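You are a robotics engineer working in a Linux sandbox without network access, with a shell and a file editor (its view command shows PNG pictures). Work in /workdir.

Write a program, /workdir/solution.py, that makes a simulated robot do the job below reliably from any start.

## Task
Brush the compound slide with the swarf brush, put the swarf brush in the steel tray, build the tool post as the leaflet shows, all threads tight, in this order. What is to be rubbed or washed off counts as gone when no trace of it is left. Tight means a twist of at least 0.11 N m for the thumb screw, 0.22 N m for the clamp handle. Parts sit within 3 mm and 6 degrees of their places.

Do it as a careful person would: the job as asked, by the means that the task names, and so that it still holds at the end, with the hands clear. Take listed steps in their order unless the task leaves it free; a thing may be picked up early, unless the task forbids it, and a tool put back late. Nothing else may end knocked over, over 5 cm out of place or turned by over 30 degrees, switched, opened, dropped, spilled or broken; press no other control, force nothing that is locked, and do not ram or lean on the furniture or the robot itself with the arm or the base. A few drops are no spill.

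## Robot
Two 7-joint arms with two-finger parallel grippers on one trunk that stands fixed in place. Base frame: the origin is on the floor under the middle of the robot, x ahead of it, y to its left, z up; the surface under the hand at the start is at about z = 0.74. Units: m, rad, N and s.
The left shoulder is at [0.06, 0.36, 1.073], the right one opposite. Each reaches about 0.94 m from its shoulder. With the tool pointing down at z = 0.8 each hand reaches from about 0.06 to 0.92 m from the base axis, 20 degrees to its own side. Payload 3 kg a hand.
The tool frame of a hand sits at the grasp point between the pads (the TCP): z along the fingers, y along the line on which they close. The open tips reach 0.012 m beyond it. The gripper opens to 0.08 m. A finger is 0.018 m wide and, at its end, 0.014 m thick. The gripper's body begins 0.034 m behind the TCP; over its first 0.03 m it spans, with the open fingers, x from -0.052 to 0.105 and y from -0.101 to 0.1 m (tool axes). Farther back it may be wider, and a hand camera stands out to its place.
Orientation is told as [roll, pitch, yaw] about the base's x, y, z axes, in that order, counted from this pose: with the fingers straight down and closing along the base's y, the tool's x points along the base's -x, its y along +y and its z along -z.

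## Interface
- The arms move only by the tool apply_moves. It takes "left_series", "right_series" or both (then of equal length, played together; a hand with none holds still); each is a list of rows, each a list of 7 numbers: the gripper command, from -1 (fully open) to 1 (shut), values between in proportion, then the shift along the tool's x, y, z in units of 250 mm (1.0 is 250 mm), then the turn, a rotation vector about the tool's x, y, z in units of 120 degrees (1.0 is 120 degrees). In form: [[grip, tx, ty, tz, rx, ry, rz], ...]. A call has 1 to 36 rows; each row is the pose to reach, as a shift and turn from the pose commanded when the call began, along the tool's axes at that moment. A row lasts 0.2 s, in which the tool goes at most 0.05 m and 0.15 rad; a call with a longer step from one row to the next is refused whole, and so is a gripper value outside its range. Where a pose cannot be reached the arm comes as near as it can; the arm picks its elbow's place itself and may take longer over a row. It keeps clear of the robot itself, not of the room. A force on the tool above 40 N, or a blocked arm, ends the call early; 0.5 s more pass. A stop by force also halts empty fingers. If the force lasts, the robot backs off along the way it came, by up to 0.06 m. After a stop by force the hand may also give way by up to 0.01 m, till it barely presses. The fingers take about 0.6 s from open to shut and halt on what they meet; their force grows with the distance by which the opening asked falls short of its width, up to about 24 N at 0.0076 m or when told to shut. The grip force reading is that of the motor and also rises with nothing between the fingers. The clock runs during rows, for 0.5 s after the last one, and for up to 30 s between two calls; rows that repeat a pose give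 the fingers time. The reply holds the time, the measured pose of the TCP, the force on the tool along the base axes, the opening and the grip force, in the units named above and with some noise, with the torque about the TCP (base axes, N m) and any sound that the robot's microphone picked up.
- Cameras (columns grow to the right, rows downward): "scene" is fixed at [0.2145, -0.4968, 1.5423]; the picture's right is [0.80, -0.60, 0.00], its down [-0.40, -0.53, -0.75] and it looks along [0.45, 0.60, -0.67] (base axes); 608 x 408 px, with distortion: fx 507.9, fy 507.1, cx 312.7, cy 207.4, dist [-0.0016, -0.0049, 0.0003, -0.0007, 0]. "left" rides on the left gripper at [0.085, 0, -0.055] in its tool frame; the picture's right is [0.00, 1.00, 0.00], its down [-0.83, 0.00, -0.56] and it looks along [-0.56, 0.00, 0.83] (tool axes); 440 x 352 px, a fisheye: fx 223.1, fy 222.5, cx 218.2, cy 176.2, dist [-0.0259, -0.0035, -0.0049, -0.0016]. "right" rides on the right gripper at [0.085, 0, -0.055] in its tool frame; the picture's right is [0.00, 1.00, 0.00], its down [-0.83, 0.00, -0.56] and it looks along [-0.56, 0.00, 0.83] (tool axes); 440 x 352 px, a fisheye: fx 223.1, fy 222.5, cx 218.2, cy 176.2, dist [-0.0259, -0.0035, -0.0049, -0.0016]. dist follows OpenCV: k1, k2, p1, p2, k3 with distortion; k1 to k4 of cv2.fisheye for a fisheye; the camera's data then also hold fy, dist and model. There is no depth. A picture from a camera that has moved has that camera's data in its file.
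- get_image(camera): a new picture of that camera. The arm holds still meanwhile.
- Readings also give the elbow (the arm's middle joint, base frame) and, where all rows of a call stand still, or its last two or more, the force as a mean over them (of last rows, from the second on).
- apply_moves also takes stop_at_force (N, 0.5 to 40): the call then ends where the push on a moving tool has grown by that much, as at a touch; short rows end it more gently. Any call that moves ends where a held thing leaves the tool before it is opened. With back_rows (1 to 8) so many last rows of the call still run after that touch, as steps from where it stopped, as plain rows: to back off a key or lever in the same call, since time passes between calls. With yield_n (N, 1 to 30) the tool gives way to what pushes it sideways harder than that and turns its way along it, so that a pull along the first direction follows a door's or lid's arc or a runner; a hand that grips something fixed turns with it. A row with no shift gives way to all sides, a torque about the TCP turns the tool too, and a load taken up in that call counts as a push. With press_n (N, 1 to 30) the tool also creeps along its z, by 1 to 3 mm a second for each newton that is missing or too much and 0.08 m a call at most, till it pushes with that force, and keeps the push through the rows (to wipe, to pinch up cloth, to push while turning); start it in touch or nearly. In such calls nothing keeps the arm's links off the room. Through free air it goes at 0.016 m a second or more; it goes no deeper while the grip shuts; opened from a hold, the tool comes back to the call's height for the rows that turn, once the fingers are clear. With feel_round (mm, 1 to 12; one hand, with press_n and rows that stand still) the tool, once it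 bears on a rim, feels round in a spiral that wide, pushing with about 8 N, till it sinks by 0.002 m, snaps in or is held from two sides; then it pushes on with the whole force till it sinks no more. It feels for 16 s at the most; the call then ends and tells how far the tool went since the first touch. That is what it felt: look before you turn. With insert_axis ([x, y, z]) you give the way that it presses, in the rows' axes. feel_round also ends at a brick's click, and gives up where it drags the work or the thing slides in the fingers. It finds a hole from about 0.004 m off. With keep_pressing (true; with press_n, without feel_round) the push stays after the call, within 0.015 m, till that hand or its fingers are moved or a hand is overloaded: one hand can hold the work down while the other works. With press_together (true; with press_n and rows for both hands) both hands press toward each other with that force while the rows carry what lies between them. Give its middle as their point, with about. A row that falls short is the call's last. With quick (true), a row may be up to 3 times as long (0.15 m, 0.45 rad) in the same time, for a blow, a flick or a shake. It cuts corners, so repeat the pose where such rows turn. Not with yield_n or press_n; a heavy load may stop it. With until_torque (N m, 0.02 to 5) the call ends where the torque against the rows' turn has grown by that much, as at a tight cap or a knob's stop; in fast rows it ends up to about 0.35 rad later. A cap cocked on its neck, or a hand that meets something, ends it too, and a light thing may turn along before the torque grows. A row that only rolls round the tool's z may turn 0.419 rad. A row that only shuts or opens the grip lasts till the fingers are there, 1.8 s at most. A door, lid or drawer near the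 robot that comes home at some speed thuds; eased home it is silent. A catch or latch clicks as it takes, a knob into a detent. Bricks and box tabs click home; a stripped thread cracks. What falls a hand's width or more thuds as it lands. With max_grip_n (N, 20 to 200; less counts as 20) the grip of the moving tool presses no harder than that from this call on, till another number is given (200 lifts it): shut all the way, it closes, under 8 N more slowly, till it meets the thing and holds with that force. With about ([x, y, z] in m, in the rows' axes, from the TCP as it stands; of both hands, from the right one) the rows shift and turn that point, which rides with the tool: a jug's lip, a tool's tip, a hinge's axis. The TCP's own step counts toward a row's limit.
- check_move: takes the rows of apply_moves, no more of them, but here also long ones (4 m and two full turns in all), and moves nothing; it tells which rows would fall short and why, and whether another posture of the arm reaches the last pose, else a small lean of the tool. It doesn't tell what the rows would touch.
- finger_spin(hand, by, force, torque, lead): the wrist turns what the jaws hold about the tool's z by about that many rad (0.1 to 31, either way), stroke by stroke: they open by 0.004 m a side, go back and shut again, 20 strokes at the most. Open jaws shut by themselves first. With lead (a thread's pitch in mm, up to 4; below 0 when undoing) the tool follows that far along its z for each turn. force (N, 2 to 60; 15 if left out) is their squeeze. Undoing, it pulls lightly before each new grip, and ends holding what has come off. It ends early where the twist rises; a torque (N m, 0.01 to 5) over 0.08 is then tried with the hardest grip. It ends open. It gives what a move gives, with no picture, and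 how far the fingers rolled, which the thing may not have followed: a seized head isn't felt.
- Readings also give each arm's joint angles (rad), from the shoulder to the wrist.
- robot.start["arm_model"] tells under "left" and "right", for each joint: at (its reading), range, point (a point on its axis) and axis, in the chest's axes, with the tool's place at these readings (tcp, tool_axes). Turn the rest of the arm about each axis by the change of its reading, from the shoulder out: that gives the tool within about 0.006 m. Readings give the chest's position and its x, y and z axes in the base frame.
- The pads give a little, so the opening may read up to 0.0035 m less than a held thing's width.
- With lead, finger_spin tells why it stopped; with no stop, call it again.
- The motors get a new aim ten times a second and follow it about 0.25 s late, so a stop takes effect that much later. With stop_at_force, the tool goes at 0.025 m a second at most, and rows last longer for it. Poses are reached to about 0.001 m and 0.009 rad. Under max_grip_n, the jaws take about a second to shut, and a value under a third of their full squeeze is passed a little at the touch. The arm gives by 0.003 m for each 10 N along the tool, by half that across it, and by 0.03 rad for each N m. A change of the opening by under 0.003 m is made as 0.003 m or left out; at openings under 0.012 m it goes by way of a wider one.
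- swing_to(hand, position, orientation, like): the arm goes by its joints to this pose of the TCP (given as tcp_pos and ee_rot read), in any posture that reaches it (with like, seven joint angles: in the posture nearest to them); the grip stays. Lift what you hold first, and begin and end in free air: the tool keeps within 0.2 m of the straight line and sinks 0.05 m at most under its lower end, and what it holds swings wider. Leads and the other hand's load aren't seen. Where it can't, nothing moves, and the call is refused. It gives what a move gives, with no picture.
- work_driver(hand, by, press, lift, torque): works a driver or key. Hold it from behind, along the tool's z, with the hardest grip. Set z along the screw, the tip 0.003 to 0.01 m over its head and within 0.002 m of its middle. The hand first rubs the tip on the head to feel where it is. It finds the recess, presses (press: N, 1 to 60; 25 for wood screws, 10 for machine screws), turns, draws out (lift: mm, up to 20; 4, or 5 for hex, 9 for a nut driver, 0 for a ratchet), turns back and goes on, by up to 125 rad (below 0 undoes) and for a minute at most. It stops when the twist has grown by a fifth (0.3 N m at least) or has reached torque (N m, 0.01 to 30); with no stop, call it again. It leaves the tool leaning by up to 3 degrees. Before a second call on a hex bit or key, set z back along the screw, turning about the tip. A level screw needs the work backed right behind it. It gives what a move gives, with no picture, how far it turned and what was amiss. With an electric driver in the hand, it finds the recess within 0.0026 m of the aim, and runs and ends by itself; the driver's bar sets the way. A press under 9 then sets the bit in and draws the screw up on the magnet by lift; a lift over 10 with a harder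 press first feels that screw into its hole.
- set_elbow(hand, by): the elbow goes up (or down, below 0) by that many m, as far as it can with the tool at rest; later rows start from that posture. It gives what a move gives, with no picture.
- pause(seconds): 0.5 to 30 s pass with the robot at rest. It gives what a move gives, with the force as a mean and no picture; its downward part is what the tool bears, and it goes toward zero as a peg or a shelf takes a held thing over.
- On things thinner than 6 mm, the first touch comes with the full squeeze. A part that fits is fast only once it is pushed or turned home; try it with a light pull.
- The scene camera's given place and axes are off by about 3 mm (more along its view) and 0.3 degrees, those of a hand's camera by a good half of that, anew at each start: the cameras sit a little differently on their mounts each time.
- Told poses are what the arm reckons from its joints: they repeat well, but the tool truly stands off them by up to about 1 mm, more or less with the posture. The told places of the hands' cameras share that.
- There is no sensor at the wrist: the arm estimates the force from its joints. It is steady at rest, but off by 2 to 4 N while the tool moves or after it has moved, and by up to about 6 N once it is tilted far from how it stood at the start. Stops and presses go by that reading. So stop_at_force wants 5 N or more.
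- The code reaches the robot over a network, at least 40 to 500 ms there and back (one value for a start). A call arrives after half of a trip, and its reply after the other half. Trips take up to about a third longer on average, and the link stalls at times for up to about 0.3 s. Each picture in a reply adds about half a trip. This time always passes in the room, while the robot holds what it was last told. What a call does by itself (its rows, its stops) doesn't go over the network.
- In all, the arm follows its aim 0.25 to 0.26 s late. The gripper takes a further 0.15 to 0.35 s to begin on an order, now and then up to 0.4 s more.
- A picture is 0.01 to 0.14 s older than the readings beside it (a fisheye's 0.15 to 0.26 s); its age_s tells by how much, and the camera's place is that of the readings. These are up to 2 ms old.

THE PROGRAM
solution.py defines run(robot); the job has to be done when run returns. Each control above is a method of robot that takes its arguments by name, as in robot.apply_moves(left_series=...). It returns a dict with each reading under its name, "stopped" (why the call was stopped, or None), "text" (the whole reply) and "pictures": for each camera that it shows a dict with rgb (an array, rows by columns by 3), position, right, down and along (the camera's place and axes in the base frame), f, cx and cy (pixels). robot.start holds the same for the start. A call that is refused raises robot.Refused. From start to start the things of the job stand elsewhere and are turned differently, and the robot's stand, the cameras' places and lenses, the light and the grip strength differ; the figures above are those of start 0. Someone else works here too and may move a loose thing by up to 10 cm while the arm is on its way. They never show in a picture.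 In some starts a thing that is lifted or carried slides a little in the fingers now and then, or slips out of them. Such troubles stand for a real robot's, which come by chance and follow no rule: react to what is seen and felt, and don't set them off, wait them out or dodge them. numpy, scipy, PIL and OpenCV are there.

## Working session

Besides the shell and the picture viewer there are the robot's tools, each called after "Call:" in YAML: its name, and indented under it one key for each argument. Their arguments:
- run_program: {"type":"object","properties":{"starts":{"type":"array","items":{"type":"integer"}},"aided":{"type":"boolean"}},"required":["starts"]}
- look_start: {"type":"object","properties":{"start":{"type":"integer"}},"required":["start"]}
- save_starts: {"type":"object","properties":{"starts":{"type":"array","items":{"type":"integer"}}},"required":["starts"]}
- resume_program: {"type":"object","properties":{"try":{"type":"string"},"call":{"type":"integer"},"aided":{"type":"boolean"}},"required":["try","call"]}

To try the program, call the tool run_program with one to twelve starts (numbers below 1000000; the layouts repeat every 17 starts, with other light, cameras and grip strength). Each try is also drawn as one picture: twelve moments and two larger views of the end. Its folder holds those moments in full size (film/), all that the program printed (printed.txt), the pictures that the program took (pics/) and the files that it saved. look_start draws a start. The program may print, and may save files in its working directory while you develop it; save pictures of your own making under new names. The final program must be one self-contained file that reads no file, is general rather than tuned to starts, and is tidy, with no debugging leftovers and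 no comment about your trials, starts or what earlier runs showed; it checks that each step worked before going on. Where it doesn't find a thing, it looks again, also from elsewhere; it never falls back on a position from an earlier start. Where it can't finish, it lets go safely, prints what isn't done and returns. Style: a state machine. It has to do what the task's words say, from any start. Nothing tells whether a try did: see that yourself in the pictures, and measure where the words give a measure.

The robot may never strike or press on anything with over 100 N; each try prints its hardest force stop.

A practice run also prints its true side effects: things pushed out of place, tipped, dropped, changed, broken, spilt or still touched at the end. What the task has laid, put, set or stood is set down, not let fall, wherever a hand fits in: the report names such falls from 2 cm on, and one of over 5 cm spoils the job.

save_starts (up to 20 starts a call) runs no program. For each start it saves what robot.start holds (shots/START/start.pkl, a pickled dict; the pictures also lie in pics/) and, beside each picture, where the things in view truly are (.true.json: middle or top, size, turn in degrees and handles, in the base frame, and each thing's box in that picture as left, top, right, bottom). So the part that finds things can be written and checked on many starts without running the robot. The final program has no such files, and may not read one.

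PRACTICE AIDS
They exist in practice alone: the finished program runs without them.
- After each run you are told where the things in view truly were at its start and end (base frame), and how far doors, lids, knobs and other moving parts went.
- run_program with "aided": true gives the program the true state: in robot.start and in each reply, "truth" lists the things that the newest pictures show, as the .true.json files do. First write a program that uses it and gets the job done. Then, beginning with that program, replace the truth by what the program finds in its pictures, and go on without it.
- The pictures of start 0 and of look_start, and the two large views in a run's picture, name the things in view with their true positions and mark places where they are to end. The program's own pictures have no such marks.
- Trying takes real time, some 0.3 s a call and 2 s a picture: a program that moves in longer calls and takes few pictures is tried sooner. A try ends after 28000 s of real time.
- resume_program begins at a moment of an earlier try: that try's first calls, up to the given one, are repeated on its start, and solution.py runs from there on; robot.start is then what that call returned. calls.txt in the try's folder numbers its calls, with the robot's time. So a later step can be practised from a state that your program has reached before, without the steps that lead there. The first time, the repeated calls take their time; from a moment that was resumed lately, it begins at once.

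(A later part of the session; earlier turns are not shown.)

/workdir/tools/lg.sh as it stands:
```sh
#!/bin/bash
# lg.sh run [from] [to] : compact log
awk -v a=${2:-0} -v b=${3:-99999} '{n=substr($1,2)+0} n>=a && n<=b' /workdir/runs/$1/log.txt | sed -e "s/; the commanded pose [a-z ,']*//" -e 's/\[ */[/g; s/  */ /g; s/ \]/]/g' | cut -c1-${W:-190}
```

```bash
cd /workdir; ls runs/034_start65 | grep -v "^v0\|^v1\|^state"; W=170 tools/lg.sh 034_start65 755 850; cat runs/034_start65/printed.txt
```

```text
calls.txt
film
film.png
log.txt
pics
printed.txt
solution.py
sw.png
views.pkl
[758 1693s] confirm tool turret 0.55 0.21 [-1.42 -1. -0.01 0. -0.01 -0.1]
[758 1693s] truth tool turret err [-0.5 0.3 -0.] tilt 0/0 yaw 82/-97.0 z 0.802 
[758 1693s] seat thumb screw 0.57 -0.14 [-0.06 0.1 0.34 -0.22 -0.08 -0.]
[758 1693s] truth thumb screw err [-0.8 1. 0.] tilt 0/0 yaw 82/146.0 z 0.825 
[758 1693s] REL 3 screw_in 243.0 turret -97.0
[758 1693s] ==== ALIGN blue tool real 2842s
[765 1705s] confirm tool turret 0.6 0.25 [-0.3 0.04 -0.01 0. -0. -0.02]
[765 1705s] truth tool turret err [-0.8 0.4 -0.] tilt 0/0 yaw 82/-97.0 z 0.802 
[765 1705s] seat blue tool 0.76 0.64 [0.46 0.39 -0.31 -0.02 -0.2 0.76]
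[765 1705s] truth blue tool err [-0.3 0.7 -0.3] tilt 0/0 yaw -7/-97.0 z 0.798 
[765 1705s] ==== TIGHTEN thumb screw real 2853s
[765 1705s] plan stroke left 3.71 tilt 0.05 run 90 opening 31.1 [-0. 0. 3.] 180.0
[770 1721s] reached [-0.59 -0.17 0.22]
[771 1723s] grip thumb screw 17.0 [0.2 -2.3 0.1]
[772 1724s] !! stopped in row 2 (left hand): the torque grew by the amount asked2 (left hand): the torque grew by the amount asked; the commanded pose is now the measured
[772 1724s] stroke 0.11 90 4.81 torque [0.03 0.15 0.19] force [-2.3 -0.2 1.1] STOP
[773 1726s] grip thumb screw 17.0 [1.2 -4.6 -0.1]
[774 1727s] !! stopped in row 2 (left hand): the torque grew by the amount asked2 (left hand): the torque grew by the amount asked; the commanded pose is now the measured
[774 1727s] stroke 0.11 90 5.56 torque [0.02 0.06 0.08] force [-0.7 -2.1 -0.3] STOP
[775 1730s] stroke 0.6 84.44 84.51 torque [0.12 0.08 0.25] force [6. -1.1 1.1] 
[778 1735s] elbow [-0.21 0.76 0.66 1.43 -0.48 1.12 -1.17] [0.28 0.65 -0. 1.45 0. 1.04 -1.42]
[779 1737s] swung [0.26 0.65 0.02 1.45 -0.02 1.04 -1.42] 0.67
[781 1739s] confirm tool turret 0.73 0.16 [0.39 -0.37 0. -0. -0. 0.6]
[781 1739s] truth tool turret err [-0.4 0. -0.] tilt 0/0 yaw 83/-96.0 z 0.802 
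[781 1739s] REL 0 tighten 288.0 turret -96.0
[781 1739s] ==== ALIGN red tool real 2909s
[788 1751s] confirm tool turret 0.74 0.27 [-0.28 0.1 0.01 -0. -0.01 0.03]
[788 1751s] truth tool turret err [-0.7 0.1 -0.] tilt 0/0 yaw 83/-96.0 z 0.802 
[788 1751s] seat red tool 0.73 0.42 [-0.34 0.32 0.05 -0.01 0.19 0.67]
[788 1751s] truth red tool err [-0.7 0.4 0.] tilt 0/0 yaw 174/83.0 z 0.798 
[788 1751s] ==== TIGHTEN thumb screw real 2920s
[788 1751s] plan stroke left 2.01 tilt 0.05 run 90 opening 27.2 [-0. 0. 3.] 180.0
[792 1762s] reached [-0.4 0.41 -0.55]
[793 1763s] grip thumb screw 17.0 [0.2 -0.5 0.2]
[794 1764s] !! stopped in row 2 (left hand): the torque grew by the amount asked2 (left hand): the torque grew by the amount asked; the commanded pose is now the measured
[794 1764s] stroke 0.11 90 2.64 torque [0.06 0.07 0.05] force [3.1 1.1 -0.4] STOP
[795 1766s] grip thumb screw 17.0 [2.6 0.5 -1.3]
[796 1768s] !! stopped in row 3 (left hand): the torque grew by the amount asked3 (left hand): the torque grew by the amount asked; the commanded pose is now the measured
[796 1768s] stroke 0.11 90 21.08 torque [0.13 -0.06 0.03] force [2.1 -0.7 0.4] STOP
[797 1770s] stroke 0.6 68.92 68.41 torque [0.08 0.01 0.15] force [-1.4 -1.1 1.7] 
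[801 1775s] confirm tool turret 0.7 -0.02 [0.65 -0.34 -0. -0. 0. -0.43]
[801 1775s] truth tool turret err [-0. -0.2 -0.] tilt 0/0 yaw 83/-97.0 z 0.802 
[801 1775s] REL 1 tighten 218.0 turret -97.0
[801 1775s] plan stroke left 2.01 tilt 0.04 run 90 opening 27.2 [-0. 0. 3.] 180.0
[805 1785s] reached [-0.06 0.38 0.25]
[806 1786s] grip thumb screw 17.0 [0.6 0.9 1.1]
[807 1788s] stroke 0.6 90 89.78 torque [0.15 -0.06 0.07] force [-1.9 -2.6 -0.9] 
[811 1793s] REL 1 check 215.0 turret -97.0
[811 1793s] ==== TIGHTEN thumb screw real 2990s
[811 1793s] plan stroke left 1.71 tilt 0.04 run 90 opening 31.1 [-0. 0. 3.] 180.0
[815 1802s] reached [0.21 -0.18 0.22]
[816 1803s] grip thumb screw 17.3 [0.5 -1.6 -0.4]
[817 1804s] !! stopped in row 2 (left hand): the torque grew by the amount asked2 (left hand): the torque grew by the amount asked; the commanded pose is now the measured
[817 1804s] stroke 0.11 90 2.98 torque [-0.01 0.08 0.06] force [-3.1 0.9 -0.1] STOP
[818 1806s] grip thumb screw 17.0 [-1.7 -1.2 0.2]
[819 1807s] !! stopped in row 2 (left hand): the torque grew by the amount asked2 (left hand): the torque grew by the amount asked; the commanded pose is now the measured
[819 1807s] stroke 0.11 90 0.69 torque [0.08 0.27 0.04] force [0.3 -2.2 -0.8] STOP
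[820 1811s] stroke 0.6 89.31 89.22 torque [0.01 0.07 0.15] force [0.2 -1.2 2.] 
[824 1816s] confirm tool turret 0.72 0.17 [-0.03 0.2 0. -0. -0. -0.44]
[824 1816s] truth tool turret err [-0. -0. -0.] tilt 0/0 yaw 82/-97.0 z 0.802 
[824 1816s] REL 2 tighten 350.0 turret -97.0
[824 1816s] ==== TIGHTEN thumb screw real 3045s
[824 1816s] plan stroke left 2.0 tilt 0.04 run 75 opening 31.1 [-0. 0. 3.] 180.0
[828 1826s] reached [-0.62 0.02 -0.15]
[829 1828s] grip thumb screw 17.3 [1.9 -2.5 0.1]
[830 1828s] !! stopped in row 2 (left hand): the torque grew by the amount asked2 (left hand): the torque grew by the amount asked; the commanded pose is now the measured
[830 1828s] stroke 0.11 75 0.52 torque [0.04 0.05 0.03] force [3.4 -0.6 -1.7] STOP
[831 1830s] grip thumb screw 17.3 [4.9 -2.5 -1.4]
[832 1831s] !! stopped in row 2 (left hand): the torque grew by the amount asked2 (left hand): the torque grew by the amount asked; the commanded pose is now the measured
[832 1831s] stroke 0.11 75 5.21 torque [-0.01 -0.01 0.1] force [2.4 -5.2 -0.7] STOP
[833 1834s] stroke 0.6 69.79 69.57 torque [0.27 0.07 0.24] force [3.7 -5.2 -1.3] 
[837 1839s] confirm tool turret 0.69 0.14 [0.12 -0.04 0. -0. -0. -0.33]
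[837 1839s] truth tool turret err [0.1 -0.1 -0.] tilt 0/0 yaw 82/-97.0 z 0.802 
[837 1839s] REL 3 tighten 245.0 turret -97.0
[837 1839s] plan stroke left 2.01 tilt 0.04 run 90 opening 27.2 [-0. 0. 3.] 180.0
[841 1850s] reached [-0.15 -0.22 -0.25]
[842 1851s] grip thumb screw 17.0 [3.5 -2.7 0.2]
[843 1853s] stroke 0.6 90 90.02 torque [0.1 0.1 0.17] force [0.8 -0.7 -0.1] 
[847 1858s] REL 3 check 242.0 turret -97.0
[847 1858s] ==== ALIGN tool turret real 3114s
fit: the index pin has given way in the fingers
fit: the right arm was held up: stopped in row 3 (right hand): the held thing left the tool; the commanded pose is now the measured one
fit: the thumb screw is no longer where it was
fit: the right arm was held up: stopped in row 6 (right hand): the held thing left the tool; the commanded pose is now the measured one
The job is done.
```

```bash
cd /workdir; W=170 tools/lg.sh 034_start39 581 760 | grep -v "truth\|lag"
```

```text
[581 1433s] confirm tool turret 0.6 0.21 [-0.49 -0.54 -0. 0. -0. -1.1]
[581 1433s] seat thumb screw 0.76 -0.04 [-0.01 -0.05 1.14 -0.1 0.02 0.]
[581 1433s] REL 3 screw_in 357.0 turret -97.0
[581 1433s] ==== ALIGN blue tool real 2554s
[588 1445s] confirm tool turret 0.61 0.28 [0.36 0.23 0. -0. 0. 1.02]
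[588 1445s] seat blue tool 0.83 0.62 [0.19 -0.37 -0.07 -0.02 -0.12 -0.13]
[588 1445s] ==== TIGHTEN thumb screw real 2565s
[588 1445s] plan stroke left 4.0 tilt 0.02 run 75 opening 31.1 [-0. 0. 3.] 180.0
[593 1462s] reached [0.01 0.18 -0.01]
[594 1463s] grip thumb screw 16.9 [1.3 0.4 -0.6]
[595 1464s] !! stopped in row 2 (left hand): the torque grew by the amount asked2 (left hand): the torque grew by the amount asked; the commanded pose is now the measured
[595 1464s] stroke 0.11 75 2.98 torque [0.06 0.24 -0.04] force [-1.4 -0.9 -2.2] STOP
[596 1466s] grip thumb screw 16.9 [-1.2 -1.2 -0.2]
[597 1467s] !! stopped in row 2 (left hand): the torque grew by the amount asked2 (left hand): the torque grew by the amount asked; the commanded pose is now the measured
[597 1467s] stroke 0.11 75 1.6 torque [0.04 0.46 -0.15] force [-1.7 -1.3 0.8] STOP
[598 1472s] stroke 0.6 73.4 73.51 torque [0.14 0.22 0.01] force [-0.6 -0.1 -1.2] 
[602 1477s] confirm tool turret 0.69 0.21 [-0.19 -0.12 0. -0. -0. -0.3]
[602 1477s] REL 0 tighten 304.0 turret -97.0
[602 1477s] ==== ALIGN red tool real 2629s
[609 1489s] confirm tool turret 0.61 0.27 [-0.25 -0.42 -0.01 -0. -0.01 -0.24]
[609 1489s] seat red tool 0.7 0.42 [-0.63 -2.13 -0.47 0.03 0.42 -2.24]
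[609 1489s] plan stroke left 0.72 tilt 20.02 run 0 opening 21.2 [47.1 0. 11.28] 0.0
[613 1500s] reached [0.22 0.05 0.26]
[614 1502s] grip red tool 11.6 [0.9 -0.2 0.8]
[624 1517s] confirm tool turret 0.63 0.27 [0.01 0.27 -0. -0. -0. 1.92]
[624 1517s] seat red tool 0.71 0.41 [-0.8 -2.02 -0.28 0.03 0.32 -2.15]
[624 1517s] plan stroke left 0.72 tilt 20.02 run 0 opening 21.2 [47.1 0. 11.28] 0.0
[628 1528s] reached [0.62 0.12 -0.31]
[629 1529s] grip red tool 11.6 [-0.9 -1.4 -1.3]
[639 1545s] confirm tool turret 0.62 0.28 [-0.6 -0.09 0. -0. -0. 1.95]
[639 1545s] seat red tool 0.69 0.42 [-0.72 -2.13 -0.17 -0. 0.38 -2.57]
[639 1545s] plan stroke left 0.72 tilt 20.03 run 0 opening 21.2 [47.1 0. 11.28] 0.0
[643 1555s] reached [0.17 -0.03 -0.04]
[644 1557s] grip red tool 11.6 [0.4 1.2 -0.1]
[647 1561s] SETBACK the red tool does not stay in its place
[647 1561s] ==== RECOVER red tool real 2726s
[649 1565s] ==== SURVEY red tool real 2728s
[664 1592s] elbow [-0.59 0.61 0.72 1.76 -0.6 0.71 -2.73] [0.04 0.47 -0. 1.79 -0.02 0.61 -3.09]
[665 1594s] swung [0.02 0.47 0.02 1.79 -0.03 0.61 -3.08] 0.51
[678 1622s] elbow [-0.07 0.78 0.66 1.43 -0.72 0.9 -2.35] [0.42 0.67 0. 1.47 -0.15 0.78 -2.63]
[679 1624s] swung [0.4 0.67 0.03 1.46 -0.17 0.78 -2.62] 0.31
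[683 1629s] confirm tray 0.65 0.3 [0.08 -0.57 -0. -0. -0. 0.07]
[683 1629s] confirm compound slide 0.58 0.35 [-0.36 -1.12 0.01 -0.02 0.01 -0.1]
[683 1629s] confirm swarf brush 0.68 0.71 [-0.47 -0.75 -0. 0. 0. -0.03]
[683 1629s] confirm clamp handle 0.73 0.57 [0.35 -0.25 0.45 0.22 2.44 0.15]
[683 1629s] confirm spacing collar 0.79 0.63 [-0.21 -0.34 0. 0. -0. 0.01]
[683 1629s] confirm thrust washer 0.75 0.62 [-0.23 -0.39 0. 0. 0. 0.]
[683 1629s] found 15 missing []
[683 1629s] ==== ALIGN red tool real 2783s
[691 1648s] confirm tool turret 0.64 0.28 [0.73 1.65 0. -0. 0. 2.55]
[691 1648s] seat red tool 0.68 0.52 [-0.85 -2.56 0.1 0.09 -0.11 -3.09]
[691 1648s] ==== TIGHTEN thumb screw real 2799s
[691 1648s] plan stroke left 4.01 tilt 0.03 run 90 opening 27.2 [-0. 0. 3.] 180.0
[696 1666s] reached [0.45 -0.1 -0.24]
[697 1667s] grip thumb screw 16.7 [0.7 -0.3 -0.7]
[698 1668s] !! stopped in row 2 (left hand): the torque grew by the amount asked2 (left hand): the torque grew by the amount asked; the commanded pose is now the measured
[698 1668s] stroke 0.11 90 9.05 torque [0.13 0.23 -0.11] force [2.4 1.4 -1.2] STOP
[699 1670s] grip thumb screw 16.5 [-0.5 0.5 -1.1]
[700 1671s] !! stopped in row 3 (left hand): the torque grew by the amount asked3 (left hand): the torque grew by the amount asked; the commanded pose is now the measured
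[700 1671s] stroke 0.11 90 14.32 torque [0.19 0.18 -0.13] force [3.6 1.5 -1.4] STOP
[701 1675s] stroke 0.6 75.68 75.4 torque [0.19 0.1 0.21] force [-5.2 -1.9 -0.8] 
[705 1680s] confirm tool turret 0.64 0.06 [0.72 -0.52 -0. 0. -0. -5.41]
[705 1680s] REL 1 tighten 339.0 turret -97.0
[705 1680s] plan stroke left 2.01 tilt 0.03 run 90 opening 27.2 [-0. 0. 3.] 180.0
[709 1691s] reached [-0.24 0.27 -0.24]
[710 1692s] grip thumb screw 16.7 [0. 2.7 -0.9]
[711 1694s] stroke 0.6 90 89.9 torque [0.06 0.24 0.12] force [-5.3 0.1 -0.2] 
[715 1699s] REL 1 check 337.0 turret -97.0
[715 1699s] ==== TIGHTEN thumb screw real 2882s
[715 1699s] plan stroke left 1.71 tilt 0.03 run 90 opening 31.1 [-0. 0. 3.] 180.0
[719 1708s] reached [0.27 0.18 -0.72]
[720 1709s] grip thumb screw 16.7 [2.3 0.8 -0.5]
[721 1710s] !! stopped in row 2 (left hand): the torque grew by the amount asked2 (left hand): the torque grew by the amount asked; the commanded pose is now the measured
[721 1710s] stroke 0.11 90 12.03 torque [-0.13 0.27 -0.03] force [-2. 1. -0.6] STOP
[722 1713s] grip thumb screw 16.7 [-1.6 2.1 -0.5]
[723 1714s] !! stopped in row 2 (left hand): the torque grew by the amount asked2 (left hand): the torque grew by the amount asked; the commanded pose is now the measured
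[723 1714s] stroke 0.11 90 11.17 torque [0. 0.24 -0.1] force [-1.3 2.6 -1.8] STOP
[724 1718s] stroke 0.6 78.83 78.16 torque [0.11 0.15 0.05] force [-1.1 0.1 -1.2] 
[728 1723s] confirm tool turret 0.64 0.12 [-0.34 0.19 0. 0. -0. -0.69]
[728 1723s] REL 2 tighten 357.0 turret -97.0
[728 1723s] ==== TIGHTEN thumb screw real 2937s
[728 1723s] plan stroke left 2.0 tilt 0.04 run 75 opening 31.1 [-0. 0. 3.] 180.0
[732 1733s] reached [-0. 0.27 0.07]
[733 1734s] grip thumb screw 16.9 [3.5 -0.6 -0.6]
[734 1735s] !! stopped in row 2 (left hand): the torque grew by the amount asked2 (left hand): the torque grew by the amount asked; the commanded pose is now the measured
[734 1735s] stroke 0.11 75 0.74 torque [-0.05 0.26 -0.06] force [3.2 -3.4 -1.7] STOP
[735 1738s] grip thumb screw 16.9 [1.4 -0.6 -0.5]
[736 1739s] !! stopped in row 2 (left hand): the torque grew by the amount asked2 (left hand): the torque grew by the amount asked; the commanded pose is now the measured
[736 1739s] stroke 0.11 75 0.92 torque [-0.14 0.22 0.] force [3.4 -4.1 -2.1] STOP
[737 1741s] stroke 0.6 74.08 73.41 torque [0.08 0.46 0.06] force [1.8 -0.6 -1.5] 
[741 1747s] confirm tool turret 0.59 0.1 [0.14 -0.11 -0. -0. 0. 0.22]
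[741 1747s] REL 3 tighten 354.0 turret -97.0
[741 1747s] plan stroke left 2.0 tilt 0.04 run 75 opening 31.1 [-0. 0. 3.] 180.0
[745 1757s] reached [-0.72 0.14 0.07]
[746 1758s] grip thumb screw 16.9 [1.2 -1.3 -1.]
[747 1760s] stroke 0.6 75 74.78 torque [-0.09 0.34 0.09] force [1.3 -0.5 -1.4] 
[751 1765s] REL 3 check 352.0 turret -97.0
[751 1765s] ==== ALIGN tool turret real 3014s
[758 1780s] seat tool turret 0.67 0.3 [0.39 0.38 0.11 -0.13 -0.34 -7.08]
[758 1780s] plan stroke left 0.38 tilt 0.02 run 0 opening 67.2 [-0. 0. 22.5] 180.0
```

```bash
cd /workdir; ls -lt /tmp/*.py | head -40; ls runs; grep -h "finger_force" -r runs/034_start65/calls.txt | head -3; head -c 1500 runs/034_start65/calls.txt
```

```text
-rw-r--r-- 1 agent agent   906 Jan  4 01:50 /tmp/x_tight.py
-rw-r--r-- 1 agent agent   905 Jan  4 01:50 /tmp/w44.py
-rw-r--r-- 1 agent agent 12390 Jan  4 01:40 /tmp/e2.py
-rw-r--r-- 1 agent agent  3506 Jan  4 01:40 /tmp/e1.py
-rw-r--r-- 1 agent agent   793 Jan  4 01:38 /tmp/hub.py
-rw-r--r-- 1 agent agent   990 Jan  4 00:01 /tmp/h11.py
-rw-r--r-- 1 agent agent   702 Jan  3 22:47 /tmp/q.py
-rw-r--r-- 1 agent agent  5445 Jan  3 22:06 /tmp/x4.py
-rw-r--r-- 1 agent agent  2101 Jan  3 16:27 /tmp/x3.py
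-rw-r--r-- 1 agent agent  1331 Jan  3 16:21 /tmp/s2.py
-rw-r--r-- 1 agent agent   763 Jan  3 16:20 /tmp/s1.py
-rw-r--r-- 1 agent agent   991 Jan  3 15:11 /tmp/e5.py
-rw-r--r-- 1 agent agent  2236 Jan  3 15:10 /tmp/e4.py
-rw-r--r-- 1 agent agent  1488 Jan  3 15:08 /tmp/e3.py
-rw-r--r-- 1 agent agent   591 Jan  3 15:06 /tmp/h3.py
-rw-r--r-- 1 agent agent  2322 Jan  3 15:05 /tmp/h2.py
-rw-r--r-- 1 agent agent   704 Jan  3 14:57 /tmp/a2.py
-rw-r--r-- 1 agent agent  1714 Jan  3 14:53 /tmp/x2.py
-rw-r--r-- 1 agent agent   314 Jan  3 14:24 /tmp/a1.py
-rw-r--r-- 1 agent agent   709 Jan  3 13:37 /tmp/t16.py
-rw-r--r-- 1 agent agent  1433 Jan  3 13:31 /tmp/x1.py
-rw-r--r-- 1 agent agent  1050 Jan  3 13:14 /tmp/t15.py
-rw-r--r-- 1 agent agent  2272 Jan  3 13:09 /tmp/t6.py
-rw-r--r-- 1 agent agent   488 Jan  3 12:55 /tmp/t14.py
-rw-r--r-- 1 agent agent  2130 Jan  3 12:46 /tmp/t11.py
-rw-r--r-- 1 agent agent  1412 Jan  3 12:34 /tmp/t13.py
-rw-r--r-- 1 agent agent   927 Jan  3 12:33 /tmp/t12.py
-rw-r--r-- 1 agent agent   978 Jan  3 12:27 /tmp/t10.py
-rw-r--r-- 1 agent agent   265 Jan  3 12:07 /tmp/v6.py
-rw-r--r-- 1 agent agent   779 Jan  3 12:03 /tmp/v5.py
-rw-r--r-- 1 agent agent  1255 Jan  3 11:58 /tmp/t9.py
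-rw-r--r-- 1 agent agent  2623 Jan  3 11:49 /tmp/t8.py
-rw-r--r-- 1 agent agent   552 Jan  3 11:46 /tmp/v4.py
-rw-r--r-- 1 agent agent  2185 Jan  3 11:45 /tmp/t6p.py
-rw-r--r-- 1 agent agent   404 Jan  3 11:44 /tmp/v3.py
-rw-r--r-- 1 agent agent  1276 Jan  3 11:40 /tmp/t7.py
-rw-r--r-- 1 agent agent   450 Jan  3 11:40 /tmp/v2.py
-rw-r--r-- 1 agent agent   190 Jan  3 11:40 /tmp/v1.py
-rw-r--r-- 1 agent agent   423 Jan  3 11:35 /tmp/t5.py
-rw-r--r-- 1 agent agent  1600 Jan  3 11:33 /tmp/t4.py
002_start1
003_start0
004_start3
005_start0
006_start0
007_start0
008_start0
009_start0
010_start0
011_start0
012_start0
013_start0
014_start0
015_start0
016_start0
017_start17
017_start18
018_start19
018_start20
018_start21
018_start22
018_start23
018_start24
018_start25
018_start26
019_start27
019_start28
019_start29
019_start30
019_start31
019_start32
019_start33
020_start0
021_start0
022_start0
023_start0
023_start1
023_start3
023_start5
024_start3
025_start3
026_start3
027_start0
027_start1
027_start3
027_start5
028_start0
028_start10
028_start12
028_start5
029_start5
030_start5
031_start34
031_start35
031_start36
031_start38
032_start40
032_start41
032_start42
032_start45
032_start46
032_start47
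032_start48
032_start49
033_start37
033_start39
033_start57
033_start65
034_start37
034_start39
034_start57
034_start65
1 4.2 s apply_moves
2 5.2 s apply_moves
3 8.6 s apply_moves
4 8.7 s get_image
5 11.5 s apply_moves
6 11.6 s get_image
7 14.4 s apply_moves
8 14.5 s get_image
9 20.3 s apply_moves
10 22.1 s apply_moves
11 22.2 s get_image
12 25.0 s apply_moves
13 25.1 s get_image
14 27.8 s apply_moves
15 27.9 s get_image
16 33.7 s apply_moves
17 35.5 s apply_moves
18 36.5 s apply_moves
19 40.2 s apply_moves
20 40.3 s get_image
21 43.0 s apply_moves
22 43.1 s get_image
23 45.9 s apply_moves
24 46.0 s get_image
25 51.8 s apply_moves
26 53.6 s apply_moves
27 53.7 s get_image
28 56.5 s apply_moves
29 56.6 s get_image
30 59.3 s apply_moves
31 59.4 s get_image
32 84.3 s apply_moves
33 87.8 s apply_moves
34 87.9 s get_image
35 89.7 s apply_moves
36 91.7 s swing_to
37 94.3 s apply_moves
38 94.4 s get_image
39 96.8 s apply_moves
40 96.9 s get_image
41 98.8 s apply_moves
42 100.9 s apply_moves
43 102.1 s apply_moves
44 105.1 s apply_moves
45 106.5 s apply_moves
46 108.3 s apply_moves
47 112.7 s apply_moves
48 112.8 s get_image
49 115.2 s apply_moves
50 121.4 s apply_moves
51 121.5 s get_image
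52 123.2 s apply_moves
53 124.8 s apply_moves
54 134.0 s apply_moves
55 136.7 s apply_moves
56 138.2 s apply_moves
57 142.7 s apply_moves
58 142.8 s get_image
59 145.8 s apply_moves
60 146.0 s get_image
61 148.6 s apply_moves
62 148.7 s get_image
63 150.7 s apply_moves
64 152.8 s apply_moves
65 154.0 s apply_moves
66 157.0 s apply_moves
67 158.4 s apply_moves
68 160.2 s apply_moves
69 164.7 s apply_moves
70 164.8 s
```

```bash
cd /workdir; cat /tmp/x3.py; echo ------; cat /tmp/x2.py; echo -----; W=200 tools/lg.sh 030_start5 | head -120
```

```text
def _screw_down(self):
    seat, screw = self.unproven
    screw.pose = shift(z=self.bench.seat_pose(seat)[2, 3] + 2 - screw.place[2]) @ screw.pose
    pick, run = self.plan_grip(screw, self.doubt, threaded=True)
    arm = pick.arm
    self.reach(arm, pick.hand, pick.opening)
    angle = 0; after = [0.13, 0.13, 0.17, 0.21, 0.26, 0.13]; n = 0
    while after and n < 28:
        n += 1
        self.grip_anew(pick, screw, angle)
        angle, met = self.stroke(arm, screw, run, after[0])
        self.turned[seat] += angle / 360
        trace('   turned', self.turned[seat], notes(arm.text) if met else '')
        if self.turned[seat] > 4.3 or met and self.turned[seat] > 3.7: after.pop(0)
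    for tw in (0.06, 0.1, 0.13, 0.16):
        self.grip_anew(pick, screw, angle)
        a, met = self.stroke(arm, screw, -25, tw); angle = 0
        arm.set_opening(pick.opening)
    self.let_go(arm, pick.opening)
    self.prove_from(arm)
    trace('skew', self.bench.skew())
    self.tight.add(seat); self.unproven = None
    return self.due()

def _clamp(self):
    seat, handle = self.unproven
    after = [0.28, 0.28, 0.4]; n = 0
    while after and n < 16:
        n += 1
        pick, run = self.plan_grip(handle, self.doubt, threaded=True)
        self.reach(pick.arm, pick.hand, pick.opening)
        self.grip_anew(pick, handle)
        angle, met = self.stroke(pick.arm, handle, run if len(after) == 3 else min(run, 45), after[0])
        self.turned[seat] += angle / 360
        self.let_go(pick.arm, pick.opening)
        meant = handle.pose
        self.prove_from(pick.arm)
        lag = heading(inv(meant) @ handle.pose)
        trace('lever lag', lag, 'turned', self.turned[seat], 'skew', self.bench.skew())
        if met or lag > 15: after.pop(0)
    self.tight.add(seat); self.unproven = None
    return self.due()

def experiment(job):
    job.run()
Job.screw_down, Job.clamp = _screw_down, _clamp
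SEATS[:] = [s for i, s in enumerate(SEATS) if i not in (4, 6, 7, 8)]
_init = Job.__init__
def _i(self, robot):
    _init(self, robot); self.brushed = self.stowed = True
Job.__init__ = _i
------
def experiment(job):
    b=job.bench; L,R=job.arms
    for a in job.arms: a.aim=a.told
    screw=min(b.spare(SCREW),key=lambda s:angle_between(s.pose[:3,2],UP)); T=b.terrain(screw)
    arm=L; job.use(arm); Arm.TRUST=.3
    hand=shift(*screw.place+3*UP)@turn('z',30)@DOWN
    job.reach(arm,hand,31,b.terrain()); arm.set_opening(0); trace('open',arm.opening,(arm.pose-hand)[:3,3])
    base=hand; arm.load,arm.hold,arm.width=screw,inv(hand)@shift(*screw.place),18
    arm.move(shift(z=25)@base,stride=5); arm.view()
    def at(x,y,z): return base@shift(x,y,-z)
    def rel(): return point_in(inv(base),arm.pose[:3,3])*(1,1,-1)
    S=min(SEATS[5:9],key=lambda s:norm(b.seat_pose(s)[:2,3]-(747,8)))
    hole=b.seat_pose(S); trace('hole',hole[:3,3])
    base=shift(*hole[:3,3]+8*UP)@turn('z',30)@DOWN
    Arm.TRUST=0.3
    arm.travel(at(0,0,30),T); trace('err',rel()); v=arm.view(); confirm(b,b.the(TURRET),[v]); hole=b.seat_pose(S); trace('hole',hole[:3,3]); base=shift(*hole[:3,3]+8*UP)@turn('z',30)@DOWN
    arm.glide(at(5,0,18)); arm.glide(at(5,0,8),stride=1,stop_at_force=5); trace('rim',rel(),arm.force); top=rel()[2]
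    arm.move(at(5,0,top+3))
    pts=[(x,0) for x in np.arange(-2.4,2.41,.4)]+[(0,y) for y in np.arange(-2.4,2.41,.4)]
    for i,(x,y) in enumerate(pts):
        arm.play([shift(z=3)@arm.pose]*2+[at(x,y,top+1.5)]*3); a=rel(); f0=arm.force
        if i%13==6: arm.view()
        arm.play([at(x,y,top-0.5)]+[at(x,y,top-2)]*3)
        trace('peck',round(x,1),round(y,1),'before',a-(0,0,top),'after',rel()-(0,0,top),'df',arm.force-f0)
        if i%13==12: arm.move(shift(z=8)@arm.pose); arm.view(); trace([(t['centre'],t['tilt']) for t in _D['truth'] if 'screw' in t['name'] and t['centre'][2]>0.78])
-----
[360 0s] ==== ORIENT thrust washer real 0s
[360 0s] ==== FIT thrust washer real 0s
[360 0s] pick thrust washer left cost 2.75 at pick 0.22 flaw 2.23 arrival 0.3 tilt 0.0 grasp [-0. 0. 9.] [0. 0. -1.] 26.0 39.1
[367 789s] confirm thrust washer 0.72 0.67 [-0.52 0.04 0. -0. -0. -0.01]
[367 789s] truth thrust washer err [-1.1 0.1 -0.4] tilt 0/0 yaw -144/-90.0 z 0.764 
[367 789s] pick thrust washer left cost 2.73 at pick 0.19 flaw 2.23 arrival 0.3 tilt 0.0 grasp [-0. 0. 9.] [0. 0. -1.] 26.0 39.1
[370 794s] SETBACK the left arm was held up: it fell short
[370 794s] ==== RECOVER thrust washer real 16s
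[372 798s] ==== SURVEY thrust washer real 19s
[402 856s] confirm tray 0.64 0.63 [-0.03 -0.07 -0. -0. -0. 0.05]
[402 856s] truth tray err [-0.7 -0.5 -0.] tilt 0/0 yaw 180/-90.0 z 0.764 
[402 856s] confirm compound slide 0.58 0.46 [0.74 0.31 0.01 -0.02 -0.01 -0.03]
[402 856s] truth compound slide err [-0.3 1.5 0.3] tilt 0/0 yaw 90/-90.0 z 0.803 
[402 856s] confirm swarf brush 0.69 0.71 [-0.14 0.01 0.47 -0.19 -0.16 -0.04]
[402 856s] truth swarf brush err [-0.7 1.6 0.8] tilt 1/1 yaw -90/-90.0 z 0.768 
[402 856s] confirm blue tool 0.83 0.8 [-0. -0.14 0.08 0.18 0.03 -0.05]
[402 856s] truth blue tool err [0.2 -0.3 0.2] tilt 0/0 yaw -0/-90.0 z 0.768 
[402 856s] confirm clamp handle 0.76 0.56 [0.17 0.05 -0.01 -0. -0.27 -0.]
[402 856s] truth clamp handle err [0.8 -0. 0.2] tilt 10/10 yaw 0/0.0 z 0.778 
[402 856s] confirm spacing collar 0.8 0.61 [0.07 -0.18 -0. -0. 0. 0.]
[402 856s] truth spacing collar err [-0.6 -0.2 -0.2] tilt 0/0 yaw -176/6.0 z 0.762 
[402 856s] confirm thrust washer 0.79 0.6 [0.5 -0.24 0. 0. 0. 0.]
[402 856s] truth thrust washer err [-0.6 -0.1 -0.4] tilt 0/0 yaw -144/-90.0 z 0.764 
[402 856s] confirm thumb screw 0.78 0.62 [0.27 -0.15 0. 0.03 -0.01 -0.48]
[402 856s] truth thumb screw err [-0.2 0.4 0.] tilt 80/80 yaw -11/-142.0 z 0.762 
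[402 856s] confirm thumb screw 0.66 0.43 [-0.48 -0.22 0. 0. 0. 0.02]
[402 856s] truth thumb screw err [-1.2 -0.1 0.1] tilt 0/0 yaw -165/-165.0 z 0.776 
[402 856s] confirm thumb screw 0.72 0.47 [0.11 0.14 -0. -0.08 0.04 -1.71]
[402 856s] truth thumb screw err [-0.1 0.8 -0.1] tilt 80/80 yaw -159/58.0 z 0.747 
[402 856s] found 15 missing []
[402 856s] ==== FIT thrust washer real 73s
[402 856s] pick thrust washer left cost 3.03 at pick 0.23 flaw 2.5 arrival 0.3 tilt 0.0 grasp [-0. 0. 9.] [0. 0. -1.] 26.0 39.1
[411 882s] confirm thrust washer 0.71 0.71 [0.15 0.45 -0. 0. -0. 0.01]
[411 882s] truth thrust washer err [-0.5 0.3 -0.4] tilt 0/0 yaw -144/-90.0 z 0.764 
[411 882s] pick thrust washer left cost 3.02 at pick 0.22 flaw 2.5 arrival 0.3 tilt 0.0 grasp [-0. 0. 9.] [0. 0. -1.] 26.0 39.1
[415 890s] reached [-0.09 -0.18 0.13]
[416 892s] grip thrust washer 24.8 for 26.0 [-0.8 -1. 1.3]
[417 894s] drop goal 0.25 [769.43 135.53 827.99] tilt 0.01 run 0 lift 0
[419 898s] hold thrust washer kept 0.34 slid 0.4 [-0.47 -0.14 -0.82] opening 24.8
[419 898s] truth thrust washer err [-0.4 0.7 -0.4] tilt 0/0 yaw -15/-51.0 z 0.87 
[419 898s] confirm compound slide 0.6 0.4 [-0.28 0.11 -0. -0. 0. -0.1]
[419 898s] truth compound slide err [-0.7 1.6 0.3] tilt 0/0 yaw 90/-90.0 z 0.803 
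[421 908s] sank stopped in row 35 [0.65 -0.19 -2.73] [0.2 0. 1.3] 24.8
[422 908s] hold thrust washer kept 0.27 slid 0.32 [-0.65 -0.8 1.87] opening 24.8
[422 908s] truth thrust washer err [-0.4 0.5 -0.9] tilt 0/0 yaw -15/-51.0 z 0.826 
[426 914s] seat thrust washer 0.76 0.7 [-0.06 -0.06 -0.19 0.02 -0.14 0.]
[426 914s] truth thrust washer err [-0.9 0.6 -0.2] tilt 0/0 yaw 90/-51.0 z 0.825 
[426 914s] ==== FIT spacing collar real 164s
[426 914s] pick spacing collar left cost 0.44 at pick 0.0 flaw 0.38 arrival 0.0 tilt 0.0 grasp [-0. 0. 8.5] [0. 0. -1.] 24.0 37.1
[433 925s] confirm spacing collar 0.66 0.5 [-0.45 0.16 0. 0. -0. -0.04]
[433 925s] truth spacing collar err [-1. -0. -0.2] tilt 0/0 yaw -176/6.0 z 0.762 
[433 925s] pick spacing collar left cost 0.39 at pick 0.0 flaw 0.38 arrival 0.0 tilt 0.0 grasp [-0. 0. 8.5] [0. 0. -1.] 24.0 37.1
[437 934s] reached [0.05 0.13 -0.67]
[438 936s] grip spacing collar 23.1 for 24.0 [-0.7 1.4 1.]
[439 938s] drop goal 0.21 [769.15 135.65 833.99] tilt 0.01 run 0 lift 0
[441 943s] hold spacing collar kept 0.36 slid 0.39 [-0.34 -0.36 1.49] opening 23.1
[441 943s] truth spacing collar err [-0.6 1.2 0.2] tilt 0/1 yaw -60/-88.0 z 0.873 
[441 943s] confirm compound slide 0.54 0.43 [0.48 0.26 -0. 0. -0. -0.33]
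[441 943s] truth compound slide err [-0.6 1.9 0.3] tilt 0/0 yaw 90/-90.0 z 0.803 
[443 952s] sank stopped in row 31 [0.19 -0.52 -0.05] [-0.8 0.7 -0.7] 23.1
[444 952s] hold spacing collar kept 0.33 slid 0.41 [-0.51 -0.52 1.83] opening 23.1
[444 952s] truth spacing collar err [-0.2 0.5 -0.2] tilt 0/0 yaw -60/-88.0 z 0.834 
[448 958s] seat spacing collar 0.65 0.31 [-0.07 0.02 -0.01 -0.16 -0.09 -0.]
[448 958s] truth spacing collar err [-0.5 0.9 -0.] tilt 0/0 yaw 90/-88.0 z 0.834 
[448 958s] ==== FIT clamp handle real 220s
[448 958s] pick clamp handle right cost 3.39 at pick 0.2 flaw 0.07 arrival 3.01 tilt 19.97 grasp [-4.5 0. 12.04] [0.5 0. -0.87] 28.0 41.1
[456 987s] confirm clamp handle 0.68 0.62 [-0.39 0.08 0.04 -0.3 0.02 -0.06]
[456 987s] truth clamp handle err [0.4 0. 0.2] tilt 10/10 yaw -0/0.0 z 0.778 
[456 987s] pick clamp handle right cost 3.31 at pick 0.2 flaw 0.07 arrival 3.01 tilt 19.95 grasp [-4.5 0. 12.04] [0.5 0. -0.87] 28.0 41.1
[460 995s] reached [-0.22 -0.16 0.1]
[461 997s] grip clamp handle 26.9 for 28.0 [-0.6 -3.4 1.7]
[462 998s] drop goal 3.2 [769.62 135.91 866.39] tilt 30.0 run 60 lift 0
[464 1003s] hold clamp handle kept 0.35 slid 0.36 [0.17 -0.23 -0.31] opening 26.9
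[464 1003s] truth clamp handle err [0.2 0.3 -0.3] tilt 0/0 yaw 60/60.0 z 0.893 
[464 1003s] confirm compound slide 0.6 0.37 [-0.32 0.15 -0. -0. -0. 0.66]
[464 1003s] truth compound slide err [-0.2 2.1 0.3] tilt 0/0 yaw 90/-90.0 z 0.803 
[466 1010s] sank stopped in row 19 [0.9 -0.82 -0.33] [1.4 -1.3 1.5] 26.9
[467 1010s] hold clamp handle kept 0.31 slid 0.34 [0.16 -0.32 -0.48] opening 26.9
[467 1010s] truth clamp handle err [-0.4 -0.1 0.2] tilt 0/0 yaw 60/60.0 z 0.875 
[468 1013s] stroke clamp handle 0.22 60 59.73 torque [0.51 -0.02 0.31] force [3.4 -3.8 -1.9] None
[472 1018s] seat clamp handle 0.61 0.09 [0.04 -0.55 -0.09 -0.12 -0.17 -0.15]
[472 1018s] truth clamp handle err [-0.7 0.9 0.1] tilt 0/0 yaw 1/1.0 z 0.875 
[472 1018s] ==== CLAMP clamp handle real 303s
[483 1075s] cranked True None [-0.4 -3.7 -2.6] (163.0, [0.739, 0.145, 0.869], '', [('compound', [0.77, 0.074, 0.803], -90.0), ('tool tur', [0.771, 0.135, 0.802], 1.0), ('red turn', [0.768, 0.108, 0.79
[488 1081s] confirm tool turret 0.55 0.3 [-0.86 -0.06 -0. 0. -0. 0.68]
[488 1081s] truth tool turret err [-0.8 -0.5 -0.] tilt 0/0 yaw 91/1.0 z 0.802 
[488 1081s] seat clamp handle 0.56 0.36 [0.08 -0.25 0.31 0.54 0.38 0.45]
[488 1081s] truth clamp handle err [-1. 0.7 0.1] tilt 1/0 yaw 162/162.0 z 0.869 
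[488 1081s] plan stroke left 1.06 tilt 0.01 run 180 opening 41.1 [-0. 0. 11.75] 0.0
[492 1096s] reached [0.14 -0.63 0.28]
[495 1098s] step 10 -0.13 (152.0, [0.741, 0.151, 0.868], '', [('compound', [0.77, 0.075, 0.803], -90.0), ('tool tur', [0.771, 0.135, 0.802], 1.0), ('red turn', [0.768, 0.109, 0.798], 96.0)])
[497 1100s] step 20 -0.11 (142.0, [0.744, 0.155, 0.868], '', [('compound', [0.77, 0.075, 0.803], -90.0), ('tool tur', [0.771, 0.135, 0.802], 1.0), ('red turn', [0.768, 0.109, 0.798], 96.0)])
[499 1102s] step 30 -0.06 (132.0, [0.748, 0.16, 0.868], '', [('compound', [0.77, 0.075, 0.803], -90.0), ('tool tur', [0.771, 0.135, 0.802], 1.0), ('red turn', [0.768, 0.109, 0.798], 96.0)])
[501 1104s] step 40 0.08 (122.0, [0.753, 0.163, 0.868], '', [('compound', [0.77, 0.075, 0.803], -90.0), ('tool tur', [0.771, 0.135, 0.802], 1.0), ('red turn', [0.768, 0.109, 0.798], 96.0)])
[503 1105s] step 50 -0.13 (112.0, [0.758, 0.166, 0.868], '', [('compound', [0.77, 0.075, 0.803], -90.0), ('tool tur', [0.771, 0.135, 0.802], 1.0), ('red turn', [0.768, 0.108, 0.798], 96.0)])
[505 1107s] step 60 -0.09 (102.0, [0.763, 0.167, 0.868], '', [('compound', [0.77, 0.075, 0.803], -90.0), ('tool tur', [0.771, 0.135, 0.802], 1.0), ('red turn', [0.768, 0.108, 0.798], 96.0)])
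[507 1109s] step 70 -0.01 (92.0, [0.769, 0.168, 0.868], '', [('compound', [0.77, 0.075, 0.803], -90.0), ('tool tur', [0.771, 0.135, 0.802], 1.0), ('red turn', [0.768, 0.108, 0.798], 96.0)])
[509 1110s] step 80 0.01 (82.0, [0.774, 0.168, 0.868], '', [('compound', [0.77, 0.075, 0.804], -90.0), ('tool tur', [0.77, 0.135, 0.802], 1.0), ('red turn', [0.768, 0.109, 0.798], 96.0)])
[511 1112s] step 90 -0.08 (72.0, [0.78, 0.166, 0.868], '', [('compound', [0.77, 0.075, 0.804], -90.0), ('tool tur', [0.77, 0.135, 0.802], 1.0), ('red turn', [0.767, 0.109, 0.798], 96.0)])
[513 1114s] step 100 -0.09 (62.0, [0.785, 0.164, 0.868], '', [('compound', [0.769, 0.075, 0.804], -90.0), ('tool tur', [0.77, 0.135, 0.802], 1.0), ('red turn', [0.767, 0.109, 0.798], 96.0)])
[515 1116s] step 110 0.02 (53.0, [0.789, 0.161, 0.868], '', [('compound', [0.769, 0.075, 0.804], -90.0), ('tool tur', [0.77, 0.135, 0.802], 1.0), ('red turn', [0.767, 0.109, 0.798], 96.0)])
[517 1117s] step 120 -0.12 (43.0, [0.793, 0.158, 0.868], '', [('compound', [0.769, 0.075, 0.804], -90.0), ('tool tur', [0.77, 0.135, 0.802], 1.0), ('red turn', [0.767, 0.109, 0.798], 96.0)])
[519 1119s] step 130 -0.04 (33.0, [0.797, 0.153, 0.868], '', [('compound', [0.769, 0.075, 0.804], -90.0), ('tool tur', [0.77, 0.135, 0.802], 1.0), ('red turn', [0.767, 0.109, 0.798], 96.0)])
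[521 1121s] step 140 -0.04 (31.0, [0.798, 0.152, 0.868], '', [('compound', [0.769, 0.075, 0.803], -90.0), ('tool tur', [0.77, 0.135, 0.802], 1.0), ('red turn', [0.767, 0.109, 0.798], 96.0)])
[523 1123s] step 150 0.13 (24.0, [0.8, 0.149, 0.868], '', [('compound', [0.769, 0.075, 0.803], -90.0), ('tool tur', [0.77, 0.135, 0.802], 1.0), ('red turn', [0.767, 0.109, 0.798], 96.0)])
[525 1124s] opened (24.0, [0.8, 0.148, 0.868], '', [('compound', [0.769, 0.075, 0.803], -90.0), ('tool tur', [0.77, 0.135, 0.802], 1.0), ('red turn', [0.767, 0.109, 0.798], 96.0)])
[528 1129s] !! stopped in row 2 (left hand): the torque grew by the amount asked2 (left hand): the torque grew by the amount asked; the commanded pose is now the measured one
[530 1132s] !! stopped in row 2 (left hand): the torque grew by the amount asked2 (left hand): the torque grew by the amount asked; the commanded pose is now the measured one
[532 1135s] !! stopped in row 3 (left hand): the torque grew by the amount asked3 (left hand): the torque grew by the amount asked; the commanded pose is now the measured one
[536 1142s] !! stopped in row 3 (left hand): the torque grew by the amount asked3 (left hand): the torque grew by the amount asked; the commanded pose is now the measured one
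[538 1145s] !! stopped in row 2 (left hand): the torque grew by the amount asked2 (left hand): the torque grew by the amount asked; the commanded pose is now the measured one
[540 1148s] !! stopped in row 3 (left hand): the torque grew by the amount asked3 (left hand): the torque grew by the amount asked; the commanded pose is now the measured one
[544 1155s] !! stopped in row 2 (left hand): the torque grew by the amount asked2 (left hand): the torque grew by the amount asked; the commanded pose is now the measured one
[546 1158s] !! stopped in row 3 (left hand): the torque grew by the amount asked3 (left hand): the torque grew by the amount asked; the commanded pose is now the measured one
[548 1161s] !! stopped in row 3 (left hand): the torque grew by the amount asked3 (left hand): the torque grew by the amount asked; the commanded pose is now the measured one
[552 1168s] !! stopped in row 3 (left hand): the torque grew by the amount asked3 (left hand): the torque grew by the amount asked; the commanded pose is now the measured one
[554 1171s] !! stopped in row 3 (left hand): the torque grew by the amount asked3 (left hand): the torque grew by the amount asked; the commanded pose is now the measured one
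[555 1172s] STAIR clamp handle shut 0.4 0.28* 0.31* 0.34* 0.37 0.34* 0.37* 0.385* 0.4 0.385* 0.4* 0.415* 0.43 0.415* 0.43*
[556 1172s] after stair (19.0, [0.801, 0.146, 0.868], '', [('compound', [0.769, 0.075, 0.803], -90.0), ('tool tur', [0.77, 0.135, 0.802], 1.0), ('red turn', [0.767, 0.109, 0.798], 96.0)])
[558 1186s] !! the twist at the wrist rose to the torque asked for fingers rolled: 0.017 | strokes: 2 | stopped: the twist at the wrist rose to the torque asked for
```

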